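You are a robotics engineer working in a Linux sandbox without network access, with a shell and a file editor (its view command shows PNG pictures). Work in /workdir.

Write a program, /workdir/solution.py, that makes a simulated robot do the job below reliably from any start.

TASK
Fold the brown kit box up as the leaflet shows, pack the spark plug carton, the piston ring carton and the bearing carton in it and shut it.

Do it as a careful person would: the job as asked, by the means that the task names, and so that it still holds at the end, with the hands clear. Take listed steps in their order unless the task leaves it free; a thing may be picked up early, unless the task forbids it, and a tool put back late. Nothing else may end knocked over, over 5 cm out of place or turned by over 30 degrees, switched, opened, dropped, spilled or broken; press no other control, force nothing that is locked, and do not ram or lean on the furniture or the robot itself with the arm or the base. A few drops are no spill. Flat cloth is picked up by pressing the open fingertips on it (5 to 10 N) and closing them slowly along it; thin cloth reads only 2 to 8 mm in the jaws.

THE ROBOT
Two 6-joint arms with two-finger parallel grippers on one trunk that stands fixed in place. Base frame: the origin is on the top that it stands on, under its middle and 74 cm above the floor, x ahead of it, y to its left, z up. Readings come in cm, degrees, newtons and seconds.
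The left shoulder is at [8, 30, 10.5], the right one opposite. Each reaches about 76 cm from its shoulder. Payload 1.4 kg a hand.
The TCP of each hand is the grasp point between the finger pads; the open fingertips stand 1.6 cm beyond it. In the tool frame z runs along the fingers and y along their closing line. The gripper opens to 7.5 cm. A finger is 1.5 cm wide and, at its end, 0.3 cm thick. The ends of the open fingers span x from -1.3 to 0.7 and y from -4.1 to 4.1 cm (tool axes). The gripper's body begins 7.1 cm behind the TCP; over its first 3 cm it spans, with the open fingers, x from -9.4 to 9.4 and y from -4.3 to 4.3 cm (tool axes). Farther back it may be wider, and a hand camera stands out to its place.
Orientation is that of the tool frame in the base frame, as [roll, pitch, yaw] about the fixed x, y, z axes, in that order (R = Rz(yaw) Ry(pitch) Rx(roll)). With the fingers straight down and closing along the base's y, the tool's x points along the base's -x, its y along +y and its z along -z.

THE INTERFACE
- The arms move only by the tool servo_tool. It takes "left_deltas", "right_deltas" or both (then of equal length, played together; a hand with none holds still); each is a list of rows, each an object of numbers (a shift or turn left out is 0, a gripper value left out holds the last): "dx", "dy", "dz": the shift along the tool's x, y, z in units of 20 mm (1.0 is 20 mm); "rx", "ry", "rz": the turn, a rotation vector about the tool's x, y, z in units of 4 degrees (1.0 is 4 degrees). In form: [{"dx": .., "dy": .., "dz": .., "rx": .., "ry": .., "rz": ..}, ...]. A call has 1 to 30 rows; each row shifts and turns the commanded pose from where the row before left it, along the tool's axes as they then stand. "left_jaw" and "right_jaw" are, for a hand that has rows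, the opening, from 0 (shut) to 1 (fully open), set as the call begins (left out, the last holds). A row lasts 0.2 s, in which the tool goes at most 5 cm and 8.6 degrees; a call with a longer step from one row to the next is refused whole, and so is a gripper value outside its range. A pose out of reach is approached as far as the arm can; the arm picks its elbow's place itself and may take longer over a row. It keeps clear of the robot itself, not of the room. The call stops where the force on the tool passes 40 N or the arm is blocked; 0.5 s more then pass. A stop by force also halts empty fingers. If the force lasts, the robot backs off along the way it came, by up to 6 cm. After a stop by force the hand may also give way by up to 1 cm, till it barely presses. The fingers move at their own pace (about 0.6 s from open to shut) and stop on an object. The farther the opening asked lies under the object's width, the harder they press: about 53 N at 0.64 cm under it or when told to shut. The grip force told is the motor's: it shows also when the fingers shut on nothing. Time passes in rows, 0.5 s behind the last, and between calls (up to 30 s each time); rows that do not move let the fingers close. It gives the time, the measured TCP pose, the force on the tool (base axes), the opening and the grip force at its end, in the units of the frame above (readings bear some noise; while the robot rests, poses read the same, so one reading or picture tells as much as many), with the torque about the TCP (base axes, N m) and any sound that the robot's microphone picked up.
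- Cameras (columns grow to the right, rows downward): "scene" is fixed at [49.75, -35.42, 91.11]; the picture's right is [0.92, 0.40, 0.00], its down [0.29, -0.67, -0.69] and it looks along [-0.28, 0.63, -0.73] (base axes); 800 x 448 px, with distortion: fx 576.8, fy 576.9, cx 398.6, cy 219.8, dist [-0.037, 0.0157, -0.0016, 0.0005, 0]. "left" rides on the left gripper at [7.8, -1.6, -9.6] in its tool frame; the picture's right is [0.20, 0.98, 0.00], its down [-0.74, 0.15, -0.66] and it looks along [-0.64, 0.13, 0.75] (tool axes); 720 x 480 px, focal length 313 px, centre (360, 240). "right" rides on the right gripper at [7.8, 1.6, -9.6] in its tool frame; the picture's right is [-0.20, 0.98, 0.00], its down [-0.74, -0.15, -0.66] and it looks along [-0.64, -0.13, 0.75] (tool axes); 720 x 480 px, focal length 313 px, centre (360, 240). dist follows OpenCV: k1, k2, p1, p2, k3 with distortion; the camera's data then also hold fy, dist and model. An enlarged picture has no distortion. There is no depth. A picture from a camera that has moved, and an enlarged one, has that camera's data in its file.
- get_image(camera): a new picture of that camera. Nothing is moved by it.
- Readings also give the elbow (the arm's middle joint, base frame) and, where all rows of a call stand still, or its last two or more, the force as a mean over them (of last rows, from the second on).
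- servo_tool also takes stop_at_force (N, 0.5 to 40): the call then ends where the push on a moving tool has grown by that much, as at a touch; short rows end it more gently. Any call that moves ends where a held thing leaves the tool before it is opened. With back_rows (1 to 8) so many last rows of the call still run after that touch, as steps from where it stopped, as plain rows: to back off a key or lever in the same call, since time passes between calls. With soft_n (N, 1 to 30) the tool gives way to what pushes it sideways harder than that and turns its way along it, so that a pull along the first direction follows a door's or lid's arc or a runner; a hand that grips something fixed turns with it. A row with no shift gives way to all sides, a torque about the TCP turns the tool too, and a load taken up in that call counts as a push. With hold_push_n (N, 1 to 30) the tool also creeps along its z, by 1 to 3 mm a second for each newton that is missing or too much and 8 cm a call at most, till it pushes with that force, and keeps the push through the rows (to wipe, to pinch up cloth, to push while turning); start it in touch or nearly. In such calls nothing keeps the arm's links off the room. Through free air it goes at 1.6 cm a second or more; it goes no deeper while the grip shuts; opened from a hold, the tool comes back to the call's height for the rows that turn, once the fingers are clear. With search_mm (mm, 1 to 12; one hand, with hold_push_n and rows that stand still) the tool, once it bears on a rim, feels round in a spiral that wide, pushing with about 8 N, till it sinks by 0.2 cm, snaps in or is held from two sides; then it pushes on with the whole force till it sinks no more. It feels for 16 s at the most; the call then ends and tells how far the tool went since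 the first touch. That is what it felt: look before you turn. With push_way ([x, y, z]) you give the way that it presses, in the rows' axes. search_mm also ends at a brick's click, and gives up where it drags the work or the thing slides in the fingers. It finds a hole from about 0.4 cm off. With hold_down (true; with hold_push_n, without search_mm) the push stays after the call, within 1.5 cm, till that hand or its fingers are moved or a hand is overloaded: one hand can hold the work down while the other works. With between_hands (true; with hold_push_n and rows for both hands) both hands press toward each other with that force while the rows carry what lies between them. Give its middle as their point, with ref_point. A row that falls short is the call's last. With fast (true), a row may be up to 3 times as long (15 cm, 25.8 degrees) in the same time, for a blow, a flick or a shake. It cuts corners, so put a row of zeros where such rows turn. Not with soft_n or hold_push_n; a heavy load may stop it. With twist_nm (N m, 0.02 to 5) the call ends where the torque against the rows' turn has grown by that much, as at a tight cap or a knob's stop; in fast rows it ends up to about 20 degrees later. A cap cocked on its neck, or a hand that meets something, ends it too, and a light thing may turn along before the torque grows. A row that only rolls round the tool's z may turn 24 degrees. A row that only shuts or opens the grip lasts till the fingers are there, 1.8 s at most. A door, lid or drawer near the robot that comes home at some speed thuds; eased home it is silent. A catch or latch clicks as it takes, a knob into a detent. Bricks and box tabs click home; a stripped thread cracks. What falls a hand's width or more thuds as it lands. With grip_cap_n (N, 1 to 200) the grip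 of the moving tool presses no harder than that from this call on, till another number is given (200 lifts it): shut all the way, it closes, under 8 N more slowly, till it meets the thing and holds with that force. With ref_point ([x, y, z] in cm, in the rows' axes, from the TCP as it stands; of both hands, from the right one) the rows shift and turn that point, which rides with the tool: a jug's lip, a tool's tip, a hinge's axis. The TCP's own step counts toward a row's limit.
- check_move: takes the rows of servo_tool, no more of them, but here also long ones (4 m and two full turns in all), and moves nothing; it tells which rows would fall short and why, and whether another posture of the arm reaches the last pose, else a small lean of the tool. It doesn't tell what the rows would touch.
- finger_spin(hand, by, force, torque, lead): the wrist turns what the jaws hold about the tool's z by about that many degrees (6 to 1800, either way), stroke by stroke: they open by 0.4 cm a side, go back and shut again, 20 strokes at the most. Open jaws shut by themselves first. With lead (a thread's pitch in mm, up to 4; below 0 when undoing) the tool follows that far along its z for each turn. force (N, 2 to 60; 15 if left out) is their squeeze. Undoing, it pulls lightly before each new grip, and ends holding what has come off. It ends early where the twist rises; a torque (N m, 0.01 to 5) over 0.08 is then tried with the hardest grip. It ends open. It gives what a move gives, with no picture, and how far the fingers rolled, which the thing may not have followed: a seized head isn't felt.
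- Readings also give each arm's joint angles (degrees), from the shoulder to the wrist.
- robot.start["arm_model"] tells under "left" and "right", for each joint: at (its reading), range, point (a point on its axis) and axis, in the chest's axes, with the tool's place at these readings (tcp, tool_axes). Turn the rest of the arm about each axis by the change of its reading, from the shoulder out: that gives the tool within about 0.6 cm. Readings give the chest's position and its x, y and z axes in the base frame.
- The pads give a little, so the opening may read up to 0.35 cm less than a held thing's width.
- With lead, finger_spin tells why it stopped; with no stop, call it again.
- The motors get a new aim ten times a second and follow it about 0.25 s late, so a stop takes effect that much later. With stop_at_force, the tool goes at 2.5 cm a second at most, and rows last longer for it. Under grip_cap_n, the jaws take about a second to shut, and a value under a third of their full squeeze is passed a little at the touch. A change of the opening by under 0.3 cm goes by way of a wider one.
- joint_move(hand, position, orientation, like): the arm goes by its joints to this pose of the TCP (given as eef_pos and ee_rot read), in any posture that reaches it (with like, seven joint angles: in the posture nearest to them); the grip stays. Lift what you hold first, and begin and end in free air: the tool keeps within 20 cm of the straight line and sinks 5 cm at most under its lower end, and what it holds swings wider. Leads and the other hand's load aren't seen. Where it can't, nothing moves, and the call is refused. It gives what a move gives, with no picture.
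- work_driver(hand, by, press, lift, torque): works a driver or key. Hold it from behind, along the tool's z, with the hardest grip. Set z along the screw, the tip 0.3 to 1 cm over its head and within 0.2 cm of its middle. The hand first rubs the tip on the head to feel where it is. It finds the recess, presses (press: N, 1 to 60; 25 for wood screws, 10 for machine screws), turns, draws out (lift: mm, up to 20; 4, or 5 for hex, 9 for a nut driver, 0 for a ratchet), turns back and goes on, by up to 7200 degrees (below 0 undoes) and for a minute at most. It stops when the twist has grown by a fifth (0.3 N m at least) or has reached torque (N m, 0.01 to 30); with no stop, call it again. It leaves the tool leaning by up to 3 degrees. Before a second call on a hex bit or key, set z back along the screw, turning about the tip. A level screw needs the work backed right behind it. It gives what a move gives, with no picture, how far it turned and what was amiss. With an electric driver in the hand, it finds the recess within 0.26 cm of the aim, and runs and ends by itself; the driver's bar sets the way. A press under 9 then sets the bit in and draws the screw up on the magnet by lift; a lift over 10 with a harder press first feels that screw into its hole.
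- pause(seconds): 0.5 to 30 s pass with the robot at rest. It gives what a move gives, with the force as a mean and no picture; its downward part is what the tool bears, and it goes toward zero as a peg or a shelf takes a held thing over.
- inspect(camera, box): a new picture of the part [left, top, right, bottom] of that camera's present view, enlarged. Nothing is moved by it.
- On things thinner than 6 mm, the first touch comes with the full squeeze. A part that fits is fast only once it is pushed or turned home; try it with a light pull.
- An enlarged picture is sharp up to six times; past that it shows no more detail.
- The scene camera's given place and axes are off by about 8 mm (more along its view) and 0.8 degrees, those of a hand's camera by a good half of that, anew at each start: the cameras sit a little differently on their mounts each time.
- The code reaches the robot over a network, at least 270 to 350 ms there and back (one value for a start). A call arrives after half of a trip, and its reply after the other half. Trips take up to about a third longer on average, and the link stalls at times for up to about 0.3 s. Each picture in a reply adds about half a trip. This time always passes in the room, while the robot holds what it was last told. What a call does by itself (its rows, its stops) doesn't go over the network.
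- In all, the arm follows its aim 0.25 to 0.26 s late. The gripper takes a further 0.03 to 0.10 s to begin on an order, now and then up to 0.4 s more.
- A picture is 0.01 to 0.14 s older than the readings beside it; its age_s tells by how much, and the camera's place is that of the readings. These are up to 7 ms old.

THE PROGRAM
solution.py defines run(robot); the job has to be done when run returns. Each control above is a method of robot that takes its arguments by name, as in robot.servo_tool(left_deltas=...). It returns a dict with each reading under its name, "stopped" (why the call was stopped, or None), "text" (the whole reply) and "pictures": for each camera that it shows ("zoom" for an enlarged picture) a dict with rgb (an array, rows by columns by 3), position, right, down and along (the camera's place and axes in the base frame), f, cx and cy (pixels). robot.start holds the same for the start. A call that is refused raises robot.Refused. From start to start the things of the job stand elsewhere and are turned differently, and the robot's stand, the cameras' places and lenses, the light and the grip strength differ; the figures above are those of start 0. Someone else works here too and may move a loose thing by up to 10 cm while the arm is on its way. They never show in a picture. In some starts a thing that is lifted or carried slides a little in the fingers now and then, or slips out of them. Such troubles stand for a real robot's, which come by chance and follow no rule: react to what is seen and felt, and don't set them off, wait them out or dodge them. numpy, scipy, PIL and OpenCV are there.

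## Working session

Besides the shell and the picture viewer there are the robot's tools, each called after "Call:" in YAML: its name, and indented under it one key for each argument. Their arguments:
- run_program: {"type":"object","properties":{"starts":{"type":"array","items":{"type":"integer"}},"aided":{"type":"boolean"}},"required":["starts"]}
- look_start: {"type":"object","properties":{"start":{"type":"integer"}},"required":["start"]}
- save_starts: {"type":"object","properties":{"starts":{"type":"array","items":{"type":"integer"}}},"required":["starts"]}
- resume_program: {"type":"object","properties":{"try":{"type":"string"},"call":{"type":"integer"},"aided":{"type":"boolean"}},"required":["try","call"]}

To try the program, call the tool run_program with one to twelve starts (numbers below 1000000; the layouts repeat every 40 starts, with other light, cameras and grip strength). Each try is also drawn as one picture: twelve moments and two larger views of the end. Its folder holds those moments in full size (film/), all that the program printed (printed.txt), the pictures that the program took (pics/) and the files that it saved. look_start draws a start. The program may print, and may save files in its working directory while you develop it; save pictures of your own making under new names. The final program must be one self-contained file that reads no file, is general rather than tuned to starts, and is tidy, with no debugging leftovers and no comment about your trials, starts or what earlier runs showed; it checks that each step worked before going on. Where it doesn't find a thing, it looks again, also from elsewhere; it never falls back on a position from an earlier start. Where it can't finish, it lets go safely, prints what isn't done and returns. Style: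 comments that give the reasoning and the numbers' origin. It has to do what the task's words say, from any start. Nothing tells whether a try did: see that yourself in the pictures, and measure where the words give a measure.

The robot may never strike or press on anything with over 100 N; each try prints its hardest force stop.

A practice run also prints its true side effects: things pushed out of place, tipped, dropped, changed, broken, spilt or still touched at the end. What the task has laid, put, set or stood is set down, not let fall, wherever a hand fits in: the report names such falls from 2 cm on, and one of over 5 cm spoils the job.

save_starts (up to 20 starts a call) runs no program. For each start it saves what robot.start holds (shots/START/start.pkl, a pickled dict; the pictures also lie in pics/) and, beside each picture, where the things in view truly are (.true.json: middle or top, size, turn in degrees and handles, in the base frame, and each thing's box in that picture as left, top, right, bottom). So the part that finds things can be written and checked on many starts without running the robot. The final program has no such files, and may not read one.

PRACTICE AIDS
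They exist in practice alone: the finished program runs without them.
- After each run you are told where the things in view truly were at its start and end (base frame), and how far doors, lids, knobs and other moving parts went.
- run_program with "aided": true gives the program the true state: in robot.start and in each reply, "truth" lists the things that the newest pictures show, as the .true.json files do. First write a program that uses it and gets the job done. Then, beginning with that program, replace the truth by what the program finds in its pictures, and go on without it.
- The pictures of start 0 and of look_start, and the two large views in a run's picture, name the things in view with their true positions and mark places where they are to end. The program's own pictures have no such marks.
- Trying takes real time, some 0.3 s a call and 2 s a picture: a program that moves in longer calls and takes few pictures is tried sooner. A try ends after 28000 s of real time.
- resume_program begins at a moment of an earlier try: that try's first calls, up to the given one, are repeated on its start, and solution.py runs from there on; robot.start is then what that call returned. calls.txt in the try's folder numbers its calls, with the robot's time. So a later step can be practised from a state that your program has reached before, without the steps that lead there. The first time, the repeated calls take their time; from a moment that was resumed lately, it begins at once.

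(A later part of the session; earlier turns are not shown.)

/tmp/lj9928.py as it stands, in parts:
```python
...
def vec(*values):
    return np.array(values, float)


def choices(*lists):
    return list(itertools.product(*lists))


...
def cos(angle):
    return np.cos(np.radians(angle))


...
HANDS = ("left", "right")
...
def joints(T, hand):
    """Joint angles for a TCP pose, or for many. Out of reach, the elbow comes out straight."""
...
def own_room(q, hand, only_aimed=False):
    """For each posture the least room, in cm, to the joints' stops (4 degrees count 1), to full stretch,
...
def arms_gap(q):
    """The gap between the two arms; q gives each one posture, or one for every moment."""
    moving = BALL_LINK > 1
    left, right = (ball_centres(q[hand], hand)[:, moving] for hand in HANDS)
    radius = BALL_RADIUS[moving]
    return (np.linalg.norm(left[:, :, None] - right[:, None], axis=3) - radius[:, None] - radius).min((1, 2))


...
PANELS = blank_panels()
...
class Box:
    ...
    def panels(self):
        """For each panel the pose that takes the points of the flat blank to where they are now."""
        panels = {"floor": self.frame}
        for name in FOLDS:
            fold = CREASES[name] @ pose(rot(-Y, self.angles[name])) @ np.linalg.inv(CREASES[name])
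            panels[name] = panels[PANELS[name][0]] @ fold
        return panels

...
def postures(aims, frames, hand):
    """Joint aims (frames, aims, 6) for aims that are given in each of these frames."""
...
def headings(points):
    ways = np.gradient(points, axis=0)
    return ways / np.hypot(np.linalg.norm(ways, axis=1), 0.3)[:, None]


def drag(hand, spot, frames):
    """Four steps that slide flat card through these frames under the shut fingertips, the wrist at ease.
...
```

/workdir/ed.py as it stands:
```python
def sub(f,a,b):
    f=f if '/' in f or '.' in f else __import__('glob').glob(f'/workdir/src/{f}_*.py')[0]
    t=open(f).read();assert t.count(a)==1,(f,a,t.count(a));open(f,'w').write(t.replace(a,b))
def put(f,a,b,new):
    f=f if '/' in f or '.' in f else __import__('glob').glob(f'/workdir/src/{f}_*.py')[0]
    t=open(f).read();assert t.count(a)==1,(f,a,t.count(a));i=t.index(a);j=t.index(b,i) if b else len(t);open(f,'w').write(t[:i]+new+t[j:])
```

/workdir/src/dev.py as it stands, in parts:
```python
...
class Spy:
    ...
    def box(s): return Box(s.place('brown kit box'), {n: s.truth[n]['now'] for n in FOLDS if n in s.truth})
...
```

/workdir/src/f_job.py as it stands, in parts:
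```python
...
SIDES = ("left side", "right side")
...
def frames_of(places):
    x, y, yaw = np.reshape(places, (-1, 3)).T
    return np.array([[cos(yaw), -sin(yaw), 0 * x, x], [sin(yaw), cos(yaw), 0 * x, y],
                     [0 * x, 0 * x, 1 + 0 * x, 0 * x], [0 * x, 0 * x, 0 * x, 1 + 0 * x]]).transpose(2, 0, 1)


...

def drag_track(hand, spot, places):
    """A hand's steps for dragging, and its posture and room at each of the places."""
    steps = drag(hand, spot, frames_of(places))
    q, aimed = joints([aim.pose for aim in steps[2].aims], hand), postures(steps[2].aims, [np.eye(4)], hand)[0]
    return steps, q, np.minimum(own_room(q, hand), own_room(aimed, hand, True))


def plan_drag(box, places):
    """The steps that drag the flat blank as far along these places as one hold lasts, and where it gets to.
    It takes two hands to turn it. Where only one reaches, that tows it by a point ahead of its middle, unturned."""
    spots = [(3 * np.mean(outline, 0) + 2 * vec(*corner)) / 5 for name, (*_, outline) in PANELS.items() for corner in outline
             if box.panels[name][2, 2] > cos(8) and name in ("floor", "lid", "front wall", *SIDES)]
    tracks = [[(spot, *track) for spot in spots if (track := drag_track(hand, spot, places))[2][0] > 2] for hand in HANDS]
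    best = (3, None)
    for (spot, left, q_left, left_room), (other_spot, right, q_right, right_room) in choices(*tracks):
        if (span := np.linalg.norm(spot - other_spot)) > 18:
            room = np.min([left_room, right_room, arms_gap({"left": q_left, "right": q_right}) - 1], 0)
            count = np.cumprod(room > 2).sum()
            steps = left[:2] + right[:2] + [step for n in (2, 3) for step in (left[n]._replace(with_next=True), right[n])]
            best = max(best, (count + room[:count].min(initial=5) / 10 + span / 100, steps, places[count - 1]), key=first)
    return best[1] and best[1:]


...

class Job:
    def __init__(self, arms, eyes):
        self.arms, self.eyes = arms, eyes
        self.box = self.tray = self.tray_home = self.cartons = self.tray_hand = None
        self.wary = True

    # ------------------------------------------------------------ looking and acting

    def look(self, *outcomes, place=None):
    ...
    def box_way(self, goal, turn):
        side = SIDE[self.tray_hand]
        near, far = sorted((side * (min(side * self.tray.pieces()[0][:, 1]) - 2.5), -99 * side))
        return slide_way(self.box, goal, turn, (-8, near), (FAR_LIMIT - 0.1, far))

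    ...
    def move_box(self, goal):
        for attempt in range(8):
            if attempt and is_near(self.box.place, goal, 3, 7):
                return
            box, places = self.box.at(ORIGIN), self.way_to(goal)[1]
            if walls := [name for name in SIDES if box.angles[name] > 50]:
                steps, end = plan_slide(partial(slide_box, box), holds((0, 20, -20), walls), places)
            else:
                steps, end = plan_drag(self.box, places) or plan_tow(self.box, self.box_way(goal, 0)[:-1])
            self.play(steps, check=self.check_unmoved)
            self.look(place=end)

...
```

```bash
cd /workdir && cat src/d_sight.py
```

```text
# ---------------------------------------------------------------- pictures

# Corners of a finger and of the gripper's body in the tool frame, to blank them out of the hand's own pictures.
FINGER = vec(*[(x, y, TIP - back) for x, thick, back in (
    (0.7, 0.4, 0), (-0.7, 0.4, 0), (0.8, 2, 5.6), (-5.9, 1, 5.6), (0.8, 2, 8.7), (-8, 2, 8.7)) for y in (0, thick)])
PALM = vec(*choices((-9.4, 1), (-4.5, 4.5), (-6.8, -11)))


def drawn(pieces, shape):
    mask = np.zeros(shape, np.uint8)
    for corners in pieces:
        cv2.fillConvexPoly(mask, cv2.convexHull((16 * corners).astype(np.int32)), 1, shift=4)
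    return mask


def sampled(image, pixels):
    return cv2.remap(image, pixels.astype(np.float32), None, cv2.INTER_LINEAR)


def ramp(values, middle, width):
    return np.clip((values - middle) / width, -1, 1)


def bench_colour(rgb):
    """Nearly all that is not bench is warmer than it, so the bench lies low in the order of warmth."""
    colours = rgb[::4, ::4].reshape(-1, 3) + 3.0
    colours = colours[(colours.max(1) < 235) & (colours.max(1) > 60)]
    colours /= colours.mean(1, keepdims=True)
    order = np.argsort(colours[:, 0] - colours[:, 2])
    return np.median(colours[order[len(order) // 7:len(order) // 3]], 0)


def camera_pose(picture):
    axes = Rotation.from_matrix(np.c_[picture["right"], picture["down"], picture["along"]]).as_matrix()
    return pose(axes, picture["position"])


class Lens:
    """A hand's camera as it is said to sit on the tool."""

    def __init__(self, picture, tool):
        self.mount = np.linalg.inv(tool) @ camera_pose(picture)
        self.focal, self.centre = picture["f"], vec(picture["cx"], picture["cy"]) - 0.5
        self.shape = picture["rgb"].shape[:2]

    def pixels(self, points):
        return points[..., :2] / np.maximum(points[..., 2:], 0.5) * self.focal + self.centre

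    def past_gripper(self, opening):
        finger = FINGER + opening / 2 * Y
        parts = [self.pixels(apply(np.linalg.inv(self.mount), part)) for part in (PALM, finger, finger * (1, -1, 1))]
        return cv2.erode(1 - drawn(parts, self.shape), np.ones((27, 27)))


class View:
    """One picture. Free is where the robot does not show in it."""

    def __init__(self, picture, lens, grey, arms, hand):
        self.rgb = cv2.GaussianBlur(picture["rgb"].astype(np.float32), (0, 0), 0.8)
        self.lens, self.grey, self.hand = lens, grey, hand
        self.reading = joints(camera_pose(picture) @ np.linalg.inv(lens.mount), hand)
        self.camera, self.colours = arms.pose(hand) @ lens.mount, {}
        self.free = lens.past_gripper(arms.opening(hand))
        for arm in HANDS:
            centres = apply(np.linalg.inv(self.camera), ball_centres(arms.posture(arm), arm)[0])
            for centre, radius, link in zip(centres, BALL_RADIUS, BALL_LINK):
                if centre[2] > max(radius, np.hypot(*centre[:2]) / 2) and (arm != hand or link < 4):
                    size = 1.15 * radius * lens.focal * np.linalg.norm(centre) / centre[2] ** 2
                    cv2.circle(self.free, lens.pixels(centre).astype(int).tolist(), int(size), 0, -1)
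        self.free = cv2.erode(self.free, np.ones((9, 9)), borderValue=0)

    def pixels(self, points):
        return self.lens.pixels((points - self.camera[:3, 3]) @ self.camera[:3, :3])

    def shows(self, colour):
        """For each pixel, from -1 (not this colour) to 1; 0 where it cannot tell. With the bench taken as grey,
        card has a warmth of 0.12 or more in any light until it is overexposed."""
        if colour not in self.colours:
            balanced = (self.rgb + 3) / self.grey
            red, green, blue = np.moveaxis(balanced / balanced.sum(2, keepdims=True), 2, 0)
            glare = ramp(self.rgb[..., 0], max(np.percentile(self.rgb[..., 0], 97), 235) - 8, 6)
            signs = {"brown": np.maximum(ramp(red - blue, 0.06, 0.03), np.minimum(glare, 0.4)),
                     "yellow": ramp(np.minimum(red, 2 * green - red) - blue, 0.085, 0.04),
                     "blue": ramp(np.minimum(blue - red, 2 * (blue - green)), 0.05, 0.03),
                     "green": ramp(green - np.maximum(red, blue), 0.035, 0.02)}
            if colour == "black":  # the tray is darker than the bench round it and, unlike a shadow, less green
                plain = np.float32(self.free * (np.max(list(signs.values()), 0) < 0))
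                tone = np.log(self.rgb.sum(2) + 10) + 70 * cv2.blur(green, (7, 7))
                around = cv2.blur(tone * plain, (301, 301)) / (cv2.blur(plain, (301, 301)) + 1e-6)
                sign = np.where(plain, ramp(around - tone, 0.25, 0.2), -0.3 * signs["brown"])
            else:
                sign = signs[colour]
            if colour != "brown":  # closes up the cartons' print
                sign = cv2.morphologyEx(sign, cv2.MORPH_CLOSE, np.ones((9, 9)))
            self.colours[colour] = np.float32(sign * self.free)
        return self.colours[colour]

    def edges_of(self, box):
        """The edge samples in sight, each on the face that is turned to the camera: their panels,
        their places on the blank, their pixels and the way out of the panel in the picture."""
        to_panels = np.linalg.inv(vec(*box.panels.values()))
        eyes = to_panels[:, :3] @ self.camera[:, 3] - CARD / 2 * Z
        inner = eyes[EDGE_PANEL, 2] > 0
        points = EDGE_POINT - 0.12 * (inner & (EDGE_CREASE > 0))[:, None] * EDGE_OUTWARD
        points[:, 2] = CARD * inner
        places = box.edge_points(EDGE_PANEL, points)
        pixels = self.pixels(places)
        seen = (sampled(self.free, pixels[None])[0] > 0) & (vec(90, *box.angles.values())[EDGE_CREASE] > 45)
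        for number, (to_panel, eye, panel) in enumerate(zip(to_panels, eyes, PANELS.values())):
            local = apply(to_panel, places[seen]) - CARD / 2 * Z
            share = local[:, 2] / (local[:, 2] - eye[2])
            crossing = (local + share[:, None] * (eye - local))[:, :2]
            seen[seen] = (EDGE_PANEL[seen] == number) | (abs(share - 0.5) > 0.5) | ~within(panel[3], crossing, 0.1)
        panel, points, pixels, outward = EDGE_PANEL[seen], points[seen], pixels[seen], EDGE_OUTWARD[seen] / 100
        along, out = (self.pixels(box.edge_points(panel, points + way)) - pixels
                      for way in (outward[:, (1, 0, 2, 3)] * (-1, 1, 0, 0), outward))
        normals = along[:, ::-1] * (1, -1) / np.linalg.norm(along, axis=1)[:, None]
        return panel, points, pixels, normals * np.sign((normals * out).sum(1))[:, None]

    def nearest_edges(self, pixels, normals, reach):
        """How far along each normal the clearest edge near by lies, and how clear it is, from 0 to 1.
        Cut edges and slits are dark, so a step to the darker counts more."""
        steps = np.arange(-reach - 2, reach + 2.1, 0.5)
        profiles = sampled(self.rgb, np.clip(pixels[:, None] + normals[:, None] * steps[:, None],
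                                             0, np.flip(self.free.shape) - 1))
        slopes = (profiles[:, 4:] - profiles[:, :-4]) / (profiles[..., 0].mean(1)[:, None, None] + 50)
        strength = np.linalg.norm(slopes, axis=2) * np.where(slopes[..., 0] < 0, 1, 0.5)
        peaks = (strength * (strength == ndimage.maximum_filter1d(strength, 5)))[:, 2:-2]
        best = np.argmax(peaks ** 0.5 * np.exp(-0.7 * (steps[4:-4] / reach) ** 2), 1)
        return steps[4:-4][best], ramp(peaks[np.arange(len(best)), best], 0.06, 0.03) / 2 + 0.5

    def likeness(self, box):
        """Square centimetres of card that the box would explain, and edge samples borne out, less those that are not."""
        covered = drawn(map(self.pixels, box.pieces()), self.free.shape)
        scale = np.linalg.norm((self.camera - box.frame)[:3, 3]) / self.lens.focal
        area = cv2.mean(self.shows("brown"), covered)[0] * cv2.countNonZero(covered) * scale ** 2
        *_, pixels, normals = self.edges_of(box)
        if not len(pixels):
            return area
        offsets, clear = self.nearest_edges(pixels, normals, 3)
        return area + np.sum(clear / (1 + (offsets / 3) ** 2) - 0.4)


def locate(views, thing, spread, turns, cell):
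    """Where, within spread of its place, the thing covers most of its colour and has least of it round about,
    and how well, up to 1; then the next best places. The pictures are laid flat on the bench for that."""
    reach = int(np.linalg.norm(np.vstack(thing.pieces()) - thing.frame[:3, 3], axis=1).max() * 1.2 / cell) + 8
    count = int(spread / cell)
    steps = cell * np.arange(-count - reach, count + reach + 1)
    middle = vec(*thing.place[:2], thing.level)
    cells = middle + np.stack([*np.meshgrid(steps, steps), np.zeros((len(steps),) * 2)], 2)
    scores = np.zeros((len(turns), 2 * count + 1, 2 * count + 1), np.float32)
    for view in views:
        flat = sampled(view.shows(thing.colour), view.pixels(cells))
        # In a wide search the line of sight is not known yet; then the thing is taken as seen from above.
        eye = view.camera[:3, 3] - middle if spread < 20 else 1000 * Z
        for score, turn in zip(scores, turns):
            rays = [piece - middle - eye for piece in thing.at(thing.place + turn * Z).pieces()]
            shape = drawn([(eye + ray * eye[2] / np.maximum(-ray[:, 2:], 1))[:, :2] / cell + reach for ray in rays],
                          (2 * reach + 1,) * 2)
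            pattern = 2 * np.float32(shape) - cv2.dilate(shape, np.ones((5, 5)))
            score += cv2.matchTemplate(flat, pattern / abs(pattern).sum(), cv2.TM_CCORR)
    while True:
        turn, y, x = np.unravel_index(np.argmax(scores), scores.shape)
        yield thing.at(thing.place + ((x - count) * cell, (y - count) * cell, turns[turn])), scores.max()
        scores[abs(wrap(turns - turns[turn])) < 50, max(y - 15, 0):y + 16, max(x - 15, 0):x + 16] = -9


def search(views, thing):
    """The likeliest places of a thing on the whole bench."""
    size = np.ptp(np.vstack(thing.pieces()), axis=0).max()
    places = locate(views, thing.at((26, 0, 0)), 66, np.arange(-180, 180, 10), 0.5 + size / 70)
    return [found for found, _ in itertools.islice(places, 60) if 3 < found.place[0] < FAR_LIMIT + 3][:10] or [thing]


def spot(view, block, spread, least=0.42):
    """The tray or a carton, if the picture shows it that well within spread of where it was."""
    turn = min(10 * spread, 90)
    found, _ = next(locate([view], block, spread, np.arange(-turn, turn + 1, 10), 0.4))
    found, score = next(locate([view], found, 1.5, np.arange(-12, 13, 1.5), 0.15))
    return found if score > least else None


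def best_angles(view, box, names):
    """Tries each of these creases through its range, with a little favour for the angle that was expected."""
    expected = box.angles
    for name in names + names[:-1]:
        low = -45 if "ear" in name else -3
        box = max((box.folded({name: angle}) for angle in (box.angles[name], *range(low, 126, 3))),
                  key=lambda each: view.likeness(each) - min(abs(each.angles[name] - expected[name]) / 8, 4))
    return box


# ---------------------------------------------------------------- keeping track

# What is estimated. For each arm the errors of its joints' zeros, of its root and of its camera's seat;
# the box's place and folds; and the play of the joints in the newest picture.
ARM = {"left": slice(0, 18), "right": slice(18, 36)}
PLACE, ANGLES, PLAY = slice(36, 39), slice(39, 53), slice(53, 59)
ARM_ERRORS = (1, 1, 1, 2.2, 2.2, 3) + (0.5,) * 3 + (0.6,) * 3 + (0.4,) * 3 + (0.3,) * 3
ANYWHERE = (10, 10, 30)
Fit = namedtuple("Fit", "state covariance box seen borne surprise")


def view_postures():
    """A spread of postures for looking; the wrist's pitch is drawn in place of its joint."""
    q = np.random.default_rng(0).uniform((-45, -20, 30, -15, 40, -100), (85, 70, 135, 55, 140, 100), (30000, 6))
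    q[:, 3] = 180 - q[:, 1:4].sum(1)
    q = q[own_room(q, "left") > 2.5]
    return q, link_frames(q, "left")[:, 6, 2] @ vec(0, 0, TIP, 1)


class Eyes:
    """Finds things with the hands' cameras. Every picture of the box also tells of the arms' errors, which a
    Kalman filter gathers, so the hands get more exact as the work goes on."""

    def __init__(self, arms):
        self.arms = arms
        self.state, self.covariance = np.zeros(PLAY.stop), np.diag(vec(*2 * ARM_ERRORS, *23 * (1,)) ** 2)
        self.state[[10, 28]] = -0.6  # both roots are pitched alike by the arms' weight
        self.postures, self.heights = view_postures()
        pictures = arms.robot.start["pictures"]
        self.lenses = {hand: Lens(pictures[hand], arms.sent[hand]) for hand in HANDS}
        self.first_pictures = {hand: [pictures[hand]["rgb"]] for hand in HANDS}
        self.greys = {}

    def aim_view(self, view, state):
        errors = state[ARM[view.hand]]
        view.camera = true_pose(view.reading + state[PLAY], errors, view.hand) @ view.lens.mount @ misplaced(errors[12:])

    def picture(self, hand):
        picture = self.arms.robot.get_image(camera=hand)["pictures"][hand]
        pictures = self.first_pictures[hand]
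        if len(pictures) < 7 and self.arms.opening(hand) > OPEN - 0.1:
            pictures.append(picture["rgb"])
            self.greys[hand] = np.median([bench_colour(rgb) for rgb in pictures], 0)
            if len(pictures) == 7:
                self.seat_camera(hand)
        view = View(picture, self.lenses[hand], self.greys[hand], self.arms, hand)
        self.state[PLAY] = 0
        self.aim_view(view, self.state)
        return view

    def seat_camera(self, hand):
        """Learns how the camera sits from the fingertips: their outline is what all pictures have in common."""
        slopes = [ndimage.gaussian_gradient_magnitude(np.log(rgb.mean(2) + 10), 0.8) for rgb in self.first_pictures[hand]]
        labels = ndimage.label(np.median(slopes, 0) > 0.035, np.ones((3, 3)))[0]
        outline = np.argwhere((labels > 0) & (np.bincount(labels.ravel())[labels] > 200))[:, ::-1]
        lens = self.lenses[hand]

        def tips(state):
            return lens.pixels(apply(np.linalg.inv(lens.mount @ misplaced(state[ARM[hand]][12:])),
                                     [(0.6, y, TIP) for y in (-3.85, 3.85)]))

        found = []
        for tip in tips(self.state):
            near = outline[abs(outline - tip).max(1) < 35]
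            found.append(near[near[:, 1] < near[0, 1] + 3].mean(0) if len(near) else tip + 99)
        miss = (found - tips(self.state)).ravel()
        slope = np.array([(tips(self.state + nudge) - tips(self.state)).ravel() / 0.01 for nudge in 0.01 * np.eye(PLAY.stop)]).T
        weight = np.linalg.inv(slope @ self.covariance @ slope.T + 4 * np.eye(4))
        if miss @ weight @ miss < 25:
            gain = self.covariance @ slope.T @ weight
            self.believe(self.state + gain @ miss, self.covariance - gain @ slope @ self.covariance)

    def believe(self, state, covariance):
        self.state, self.covariance = state, covariance
        self.arms.errors = {hand: state[ARM[hand]] for hand in HANDS}

    def forget(self, part, spread):
        """Takes a part of the state as known to within spread, whatever was seen before."""
        index = np.arange(PLAY.stop)[part]
        self.covariance[index] = self.covariance[:, index] = 0
        self.covariance[index, index] = np.square(spread)

    def best_view(self, hand, points, weights, used, variety):
        """The worth and the posture of the best view of weighted points: from above, near at hand,
        past the other arm, and unlike the postures used."""
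        arms, lens, other = self.arms, self.lenses[hand], OTHER[hand]
        q = self.postures[self.heights > arms.safe_height + 1]
        if arms.height(hand) > arms.safe_height:
            q = np.vstack([q, arms.posture(hand)])
        cameras = link_frames(q, hand)[:, 6] * (1, SIDE[hand], 1, 1) @ lens.mount
        rays = points - cameras[:, None, :, 3]
        lengths = np.linalg.norm(rays, axis=2)
        pixels = np.clip(lens.pixels(rays @ cameras[:, :, :3]), 0, np.flip(lens.shape) - 1).astype(int)
        free = cv2.erode(lens.past_gripper(arms.opening(hand)), np.ones((21, 21)), borderValue=0)
        seen = (free[pixels[..., 1], pixels[..., 0]] * np.clip(-3 * rays[..., 2] / lengths - 0.9, 0, 1)
                * np.minimum(1, 32 / lengths) * weights / np.sum(weights))
        cost = abs(q - arms.posture(hand)).max(1) / 700
        if used:
            cost -= variety * np.minimum(np.linalg.norm((q[:, None] - used) * (1, 1, 1, 1, 1, 0.6), axis=2).min(1) / 90, 1)
        best = np.argsort(cost - seen.sum(1))[:300]
        balls = ball_centres(arms.posture(other), other) - cameras[best, None, :, 3]
        along = np.clip(rays[best] @ balls.transpose(0, 2, 1) / lengths[best, :, None] ** 2, 0, 1)
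        hidden = (np.linalg.norm(along[..., None] * rays[best, :, None] - balls[:, None], axis=3) < BALL_RADIUS + 1).any(2)
        worth = (seen[best] * ~hidden).sum(1) - cost[best] - 9 * (arms_gap({hand: q[best], other: arms.posture(other)}) < 5)
        return worth.max(), q[best[np.argmax(worth)]], hand

    def view_of(self, points, weights=None, hands=HANDS, used=None, variety=0.4):
        """Brings a camera to where it sees the points. A hand that is still low over the work either
        takes the picture or gets out of it."""
        arms, used = self.arms, {} if used is None else used
        weights = np.ones(len(points)) if weights is None else weights
        low = [hand for hand in HANDS if arms.height(hand) < arms.safe_height + 0.6]

        def best(hands):
            return max((self.best_view(hand, points, weights, used.get(hand), variety) for hand in hands),
                       key=lambda view: view[0] + 0.1 * (view[2] in low))

        _, q, hand = best(hands)
        if OTHER[hand] in low or arms.route(hand, tool_pose(q, hand))[1] < 1:
            arms.park(OTHER[hand])
            q = best([hand])[1]
        if abs(q - arms.posture(hand)).max() > 0.1:
            arms.travel(hand, tool_pose(q, hand))
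        used.setdefault(hand, []).append(q)
        return self.picture(hand)

    def survey(self):
        """Pictures of all that the arms can reach of the bench."""
        points, views = vec(*choices(range(12, 41, 4), range(-62, 63, 4), [0])), []
        weights = np.ones(len(points))
        for hand in 3 * HANDS:
            views.append(self.view_of(points, weights * (1 + (points[:, 1] * SIDE[hand] > 0)), [hand]))
            weights[sampled(views[-1].free, views[-1].pixels(points)[None])[0] > 0] /= 8
        return views

    def fit(self, view, state, box, mean, reaches, skipped=()):
        """Draws the box's edges to those of the picture, searching less widely each round (Gauss-Newton)."""
        state, prior = state.copy(), np.linalg.inv(self.covariance)
        state[PLACE], state[ANGLES] = box.place, list(box.angles.values())
        mean = mean.copy()
        mean[ANGLES] = state[ANGLES]
        varied = np.r_[ARM[view.hand], PLACE.start:PLAY.stop]

        def box_for(state):
            self.aim_view(view, state)
            return Box(state[PLACE], dict(zip(FOLDS, state[ANGLES])))

        for reach in reaches:
            panel, points, pixels, normals = view.edges_of(box_for(state))
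            if len(panel) < 40:
                return None
            offsets, clear = view.nearest_edges(pixels, normals, reach)
            slopes = np.zeros((len(panel), len(state)))
            for index in varied:
                nudged = box_for(state + 0.01 * (np.arange(len(state)) == index))
                slopes[:, index] = ((view.pixels(nudged.edge_points(panel, points)) - pixels) * normals).sum(1) / 0.01
            # Neighbouring samples err alike, so each counts as if it were 2.5 pixels off.
            weights = clear / (1 + (3 * offsets / reach) ** 2) / max(2.5, reach / 2) ** 2
            weights[swung_by(skipped)[panel]] = 0
            covariance = np.linalg.inv(prior + slopes.T * weights @ slopes)
            state += covariance @ (slopes.T @ (weights * offsets) + prior @ (mean - state))
        seen, borne = (np.bincount(panel, each, len(PANELS)) for each in (None, clear * (abs(offsets) < 2.1)))
        miss = (state - mean) * (np.arange(len(state)) < PLACE.stop)
        return Fit(state, covariance, box_for(state), seen, borne, miss @ prior @ miss)

    def match(self, view, guesses, names, spreads=(0, 12)):
        """The best fit that starts from one of the guesses, or from the card near it, if the picture bears it out.
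        Names are the creases that may have changed a lot."""
        self.forget(PLAY, 0.25)
        fits = []
        for spread, guess in choices(spreads, guesses):
            self.forget(ANGLES, [10 if name in names else 0.3 + min(abs(angle) / 15, 2) for name, angle in guess.angles.items()])
            self.aim_view(view, self.state)
            mean = self.state.copy()
            mean[PLACE] = guess.place
            box = next(locate([view], guess, spread, np.arange(-36, 37, 3), 0.5))[0] if spread else guess
            fit = self.fit(view, mean, box, mean, (20, 14, 9, 6, 4), names)
            fit = fit and self.fit(view, fit.state, best_angles(view, fit.box, names), mean, (6, 4, 3, 3))
            # Edges of card against card show less well than those against the bench.
            least = 0.62 if max(guess.angles.values()) > 45 else 0.78
            if fit and fit.borne.sum() > least * fit.seen.sum() and fit.surprise < 40:
                fits.append((view.likeness(fit.box), fit))
                if fit.borne.sum() > (least + 0.13) * fit.seen.sum() and not doubtful(fit, names):
                    break
        return max(fits, key=first)[1] if fits else None

    def search_box(self, box, views):
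        """Wood can pass for card, and the blank for itself turned round, so the edges decide."""
        self.forget(PLACE, ANYWHERE)
        fits = [self.match(view, [guess], [], [0]) for guess in search(views, box) for view in views]
        fits = [(fit.borne.sum() - 0.7 * fit.seen.sum(), fit.box) for fit in fits if fit]
        return max(fits, key=first)[1] if fits else search(views, box)[0]

    def find_box(self, guesses, names=(), count=1):
        """Looks, from count sides or more, till the box's place and the named creases are sure."""
        used, names, good = {}, list(names), 0
        self.forget(PLACE, ANYWHERE)
        for attempt in range(count + 6):
            if attempt == 4 and not good:
                guesses = [self.search_box(guesses[0], self.survey()), *guesses]
                names = names or [name for name in FOLDS if guesses[0].angles[name] > 8]
            wanted = swung_by(names)[EDGE_PANEL[EDGE_CREASE == 0][::5]]
            view = self.view_of(guesses[0].edge_points()[EDGE_CREASE == 0][::5], wanted + 0.7 * wanted.mean() + 0.01,
                                [HANDS[attempt % 2]] if count > 1 else HANDS, used)
            if fit := self.match(view, guesses, names):
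                self.believe(fit.state, fit.covariance)
                names, good = doubtful(fit, names), good + 1
                guesses = [fit.box.folded({name: guess.angles[name] for name in names}) for guess in guesses[:1 + bool(names)]]
                if good >= count + 2 * bool(names):
                    return fit.box
        if good:
            return guesses[0]
        raise Trouble("the box is not to be seen")

    def glance(self, hand, box, names=()):
        """The box as this hand sees it from where it is, or None if it is not about where it was."""
        self.forget(PLACE, (0.7, 0.7, 2))
        view = self.picture(hand)
        if len(view.edges_of(box)[0]) < 60:
            return box
        fit = self.match(view, [box], list(names), [0])
        return fit and fit.box

    def find_block(self, block):
        """Looks where the tray or a carton was last, then from another side, then all over the bench."""
        used, guesses = {}, [block, block]
        for attempt in range(6):
            if attempt == 2:
                guesses += 4 * search(self.survey(), block)[:3]
            around = Block(block.colour, block.size + (7, 7, 0), guesses[attempt].place)
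            if found := spot(self.view_of(around.pieces(4)[0], used=used), guesses[attempt], 14):
                return found
        raise Trouble(f"the {block.colour} {'carton' if block.foot else 'tray'} is not to be seen")

    def find_all(self):
        """The blank, the tray and the cartons. The blank comes first, since it shows how to read the other pictures."""
        views = self.survey()
        box = self.find_box([self.search_box(Box((0, 0, 0)), views)], count=6)
        for view in views:
            self.aim_view(view, self.state)
        cartons = {name: self.find_block(search(views, carton)[0]) for name, carton in CARTONS.items()}
        middle = np.median([carton.place for carton in cartons.values()], 0)
        tray, _ = next(locate(views, TRAY.at(middle), 12, np.arange(-90, 90, 10), 0.5))
        return box, self.find_block(tray), cartons


def doubtful(fit, names):
    """The creases whose angle the picture does not settle."""
    spreads = np.sqrt(np.diag(fit.covariance)[ANGLES])
    return [name for name, spread, seen, borne in zip(FOLDS, spreads, fit.seen[1:], fit.borne[1:])
            if name in names and (spread > 3 or borne < max(8, 0.55 * seen))]
```

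```bash
cd /workdir && cat lj.py ol ed.py x/trace.py mont.py; ls
```

```text
"""lj.py LAYOUTS [k=v ...]: the whole job on the replica; logs in /tmp/lj/N/out.txt"""
import sys,os,runpy,subprocess,time,multiprocessing as mp
os.environ['OMP_NUM_THREADS']=os.environ['OPENBLAS_NUM_THREADS']='1'
sys.path.insert(0,'/workdir');import sim
P={k:eval(v) for k,v in (a.split('=',1) for a in sys.argv[2:])}
S=f'/tmp/lj{os.getpid()}.py';subprocess.run(['/workdir/mk','',P.get('x','/dev/null'),S])
def one(n):
    d=f'/tmp/lj/{n}';os.makedirs(d,exist_ok=True);os.chdir(d);t=time.time()
    b,tr=sim.layout(n)
    if tr==(25,45,0): tr=(26,b[1]+35,40)
    g=runpy.run_path(S,dict(P=dict(P,n=n),Sim=sim.Sim));r=g['setup']() if 'setup' in g else sim.Sim(b,tr,err=P.get('err',0),seed=n);g['run'](r);r.film()
    L=open('out.txt').read();return f'{n} {time.time()-t:.0f}s '+' '.join(f'{k}:{L.count(k)}' for k in('move box',' > ','Backing','TOUCH','TIGHT') if k in L)+' '+' '.join(l[:400 if l[0]!='E' else 14] for l in L.split('\n') if l.startswith(('TROUBLE','RES') if 'RES' in L else ('DONE','TROUBLE','END')))
N=eval(sys.argv[1])
with mp.Pool(2,maxtasksperchild=1) as p:
    for o in p.imap(one,N): print(o,flush=True)
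#!/bin/bash
for n in "$@"; do f=/tmp/lj/$n/out.txt; [ -f "$n/out.txt" ] && f=$n/out.txt; echo "[$n]"; grep -v "^END\|^DONE" $f | cut -c1-${W:-150} | sed 's/  z .*//; s/move box to/MB/; s/move tray to/MT/; s/ look / /; s/ room / /; s/ left / L /; s/ right / R /' | tr '\n' ';'; echo; done
def sub(f,a,b):
    f=f if '/' in f or '.' in f else __import__('glob').glob(f'/workdir/src/{f}_*.py')[0]
    t=open(f).read();assert t.count(a)==1,(f,a,t.count(a));open(f,'w').write(t.replace(a,b))
def put(f,a,b,new):
    f=f if '/' in f or '.' in f else __import__('glob').glob(f'/workdir/src/{f}_*.py')[0]
    t=open(f).read();assert t.count(a)==1,(f,a,t.count(a));i=t.index(a);j=t.index(b,i) if b else len(t);open(f,'w').write(t[:i]+new+t[j:])
def trace(s,a,names,frame=None,snap=None):
    mv=a.move
    def move(ways,*k,**kw):
        mv(ways,*k,**kw)
        for h in ways:
            if not s.local: s.get_image(camera=h)
            b=s.box();F=np.linalg.inv(b.crease(frame) if frame else b.frame);T=F@a.pose(h);o=a.opening(h)
            print('  ',s.n,h[0],fm(apply(T,[(0,-o/2,TIP),(0,o/2,TIP)]),2),'o',o,'F',fm(F[:3,:3]@s.last[h+'_contact_force'],0),fm(b.place),*['%s=%.0f'%(short(n),b.angles[n]) for n in names],s.r.contacts() if s.local else '')
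            if snap and s.local and a.height(h)<8: s.r.snap(str(s.n),**snap)
    a.move=move
import sys,cv2,numpy as np,glob
# mont.py cols scale files...   (files relative to newest run if not found)
cols=int(sys.argv[1]);sc=float(sys.argv[2]);fs=[]
last=sorted(glob.glob('/workdir/runs/*'))[-1]
for f in sys.argv[3:]: fs+=sorted(glob.glob(f)) or sorted(glob.glob(last+'/'+f))
ims=[cv2.resize(cv2.imread(f),None,fx=sc,fy=sc,interpolation=cv2.INTER_AREA) for f in fs]
h=max(i.shape[0] for i in ims);w=max(i.shape[1] for i in ims)
o=np.zeros((h*((len(ims)+cols-1)//cols),w*cols,3),'u1')
for k,i in enumerate(ims):
    cv2.putText(i,fs[k].split('/')[-1][:-4],(3,14),0,.5,(0,255,255),1)
    o[k//cols*h:k//cols*h+i.shape[0],k%cols*w:k%cols*w+i.shape[1]]=i
cv2.imwrite('/workdir/v/a.png',o)
cal1.py
cal2.py
dry.py
e1.py
e2.py
e3.py
ed.py
fl
fl2
fr1.py
kfit.py
kin.py
lay.py
lb.py
lg.py
lib0.py
lj.py
ls.py
mk
mont.py
ol
old
pics
plan.py
pnp.py
pr
rect0.py
runs
selfc.py
selffit.py
shots
sim.py
solution.py
spheres.npy
src
st.py
start0
t1.py
t2.py
top.py
v
vt1.py
vt2.py
vt3.py
vt4.py
x
```

```bash
cd /workdir && cp -r src old/src9 && python3 - <<'E'
from ed import *
put('f','def plan_drag(','class Job:','''def flat_spots(box):
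    """Points on the large panels that still lie on the bench."""
    return [(3 * np.mean(outline, 0) + 2 * vec(*corner)) / 5 for name, (*_, outline) in PANELS.items() for corner in outline
            if box.panels[name][2, 2] > cos(8) and name in ("floor", "lid", "front wall", *SIDES)]


def plan_drag(box, places):
    """The steps that drag the flat blank with both hands as far along these places as one hold lasts,
    and where it gets to; None where only one hand reaches it."""
    tracks = [[(spot, *track) for spot in flat_spots(box) if (track := drag_track(hand, spot, places))[2][0] > 2]
              for hand in HANDS]
    best = (3, None)
    for (spot, left, q_left, left_room), (other_spot, right, q_right, right_room) in choices(*tracks):
        if (span := np.linalg.norm(spot - other_spot)) > 18:
            room = np.min([left_room, right_room, arms_gap({"left": q_left, "right": q_right}) - 1], 0)
            count = np.cumprod(room > 2).sum()
            steps = left[:2] + right[:2] + [step for n in (2, 3) for step in (left[n]._replace(with_next=True), right[n])]
            best = max(best, (count + room[:count].min(initial=5) / 10 + span / 100, steps, places[count - 1]), key=first)
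    return best[1] and best[1:]


def plan_tow(box, places):
    """The same for one hand. The blank turns least if that pulls in line with its middle, 5.5 cm toward the lid."""
    way = box.frame[:2, :2].T @ headings(places[:, :2])[0]
    plans = []
    for hand, spot in choices(HANDS, flat_spots(box)):
        count = np.cumprod(drag_track(hand, spot, places[:6])[2] > 1).sum()
        ahead, aside = vec(way, way[::-1] * (1, -1)) @ (spot - (0, 5.5))
        plans.append((count + ahead / 20 - abs(aside) / 3 - 9 * (count < 2), hand, spot, places[:max(count, 2)]))
    _, hand, spot, places = max(plans, key=first)
    return drag(hand, spot, frames_of(places)), places[-1]


''')
sub('f','self.box_way(goal, 0)[:-1])','self.box_way(goal, 0))')
E
time python3 lj.py [35,0,14,31,11,25] last=0; ./ol 35 14 31
```

```text
35 59s move box:1 TIGHT:5 DONE END clock 154 
0 40s move box:1 DONE END clock 102 
14 49s move box:1 TIGHT:2 DONE END clock 126 
31 42s move box:1 DONE END clock 106 
11 41s move box:1 DONE END clock 105 
25 40s move box:1 DONE END clock 97 l
[35]
== 0 find the things and make call 0 clock 0;13 MT [29.5,-31,90];15 spot black [27.3,5.1,20];23 spot black [29,-31,89];25 [16.2,47.4,176];25 MB [24,0,0];32 [16.3,37.9,164];  ! 34 ['TIGHT R row 20 q[80. 55. 29. 74. 90. -0.] joint,reach,own [3.5 0.5 4.4] apart 0.7'];  ! 35 ['TIGHT R row 2 q[80. 58. 34. 70. 90. -0.] joint,reach,own [4.6 0.8 3.9] apart 0.4'];40 [21.8,22.6,160];  ! 48 ['TIGHT L row 26 q[72. 45. 75. 56. 84.  2.] joint,reach,own [8.1 7.2 6.3] apart -5.7'];  ! 49 ['TIGHT L row 0 q[71. 45. 75. 56. 87.  1.] joint,reach,own [7.9 7.3 7.2] apart -6.1'];  ! 50 ['TIGHT L row 0 q[70. 39. 60. 71. 90. -0.] joint,reach,own [4.2 4.2 9.6] apart -3.4'];52 [26.9,0.2,28];64 [25.2,-0.3,8];75 [24.7,0.1,4];79 [24.7,0.1,4];
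[14]
== 0 find the things and make call 0 clock 0;13 MT [29.5,-31,-90];16 spot black [21.2,6.2,-3];24 spot black [29.7,-31,-89];26 [18.1,47,-12];26 MB [24,0,0];33 [14.7,31.3,-35];40 [23.5,18.2,-54];  ! 47 ['TIGHT L row 21 q[ 32.  -6. 139.  48.  84.   2.] joint,reach,own [ 8.9 28.  -0.1] apart 12.9'];  ! 48 ['TIGHT L row 0 q[ 32.  -6. 139.  48.  87.   1.] joint,reach,own [ 9.1 27.7  0. ] apart 12.7'];51 [22.3,2.7,-12];62 [24.1,0.3,-4];66 [24.1,0.3,-4];
[31]
== 0 find the things and make call 0 clock 0;13 MT [29.5,31,90];16 spot black [18.4,-2.8,16];24 spot black [29.5,30.9,90];26 [22.4,-48.8,144];26 MB [24,0,180];33 [28.8,-33.2,171];40 [28.5,-18.9,-178];52 [24.7,-2.2,-176];56 [24.7,-2.2,-176];
real	2m22.301s
user	4m9.095s
sys	0m15.583s
```

```bash
cd /workdir && python3 - <<'E'
from ed import *
put('f','def drag_track(','def flat_spots','''def drag_track(hand, spot, places):
    """A dragging hand's posture and room at each of the places."""
    aims = drag(hand, spot, frames_of(places))[2].aims
    q, aimed = joints([aim.pose for aim in aims], hand), postures(aims, [np.eye(4)], hand)[0]
    return q, np.minimum(own_room(q, hand), own_room(aimed, hand, True))


''')
put('f','    tracks = [[(spot, *track)','def plan_tow','''    tracks = [[(spot, *track) for spot in flat_spots(box) if (track := drag_track(hand, spot, places))[1][0] > 2]
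              for hand in HANDS]
    plans = [(3, 0, None)]
    for left, right in choices(*tracks):
        spots, q, rooms = zip(left, right)
        if (span := np.linalg.norm(np.subtract(*spots))) > 18:
            room = np.min([*rooms, arms_gap(dict(zip(HANDS, q))) - 1], 0)
            count = np.cumprod(room > 2).sum()
            plans.append((count + room[:count].min(initial=5) / 10 + span / 100, count, spots))
    _, count, spots = max(plans, key=first)
    if not count:
        return None
    left, right = (drag(hand, spot, frames_of(places[:count])) for hand, spot in zip(HANDS, spots))
    together = [step for n in (2, 3) for step in (left[n]._replace(with_next=True), right[n])]
    return left[:2] + right[:2] + together, places[count - 1]


''')
sub('f','places[:6])[2] > 1','places[:6])[1] > 1')
E
./mk 'fix=1'; (python3 lj.py [35,15] > /tmp/lj_a.txt 2>&1 &)
```

```text
(no output)
```

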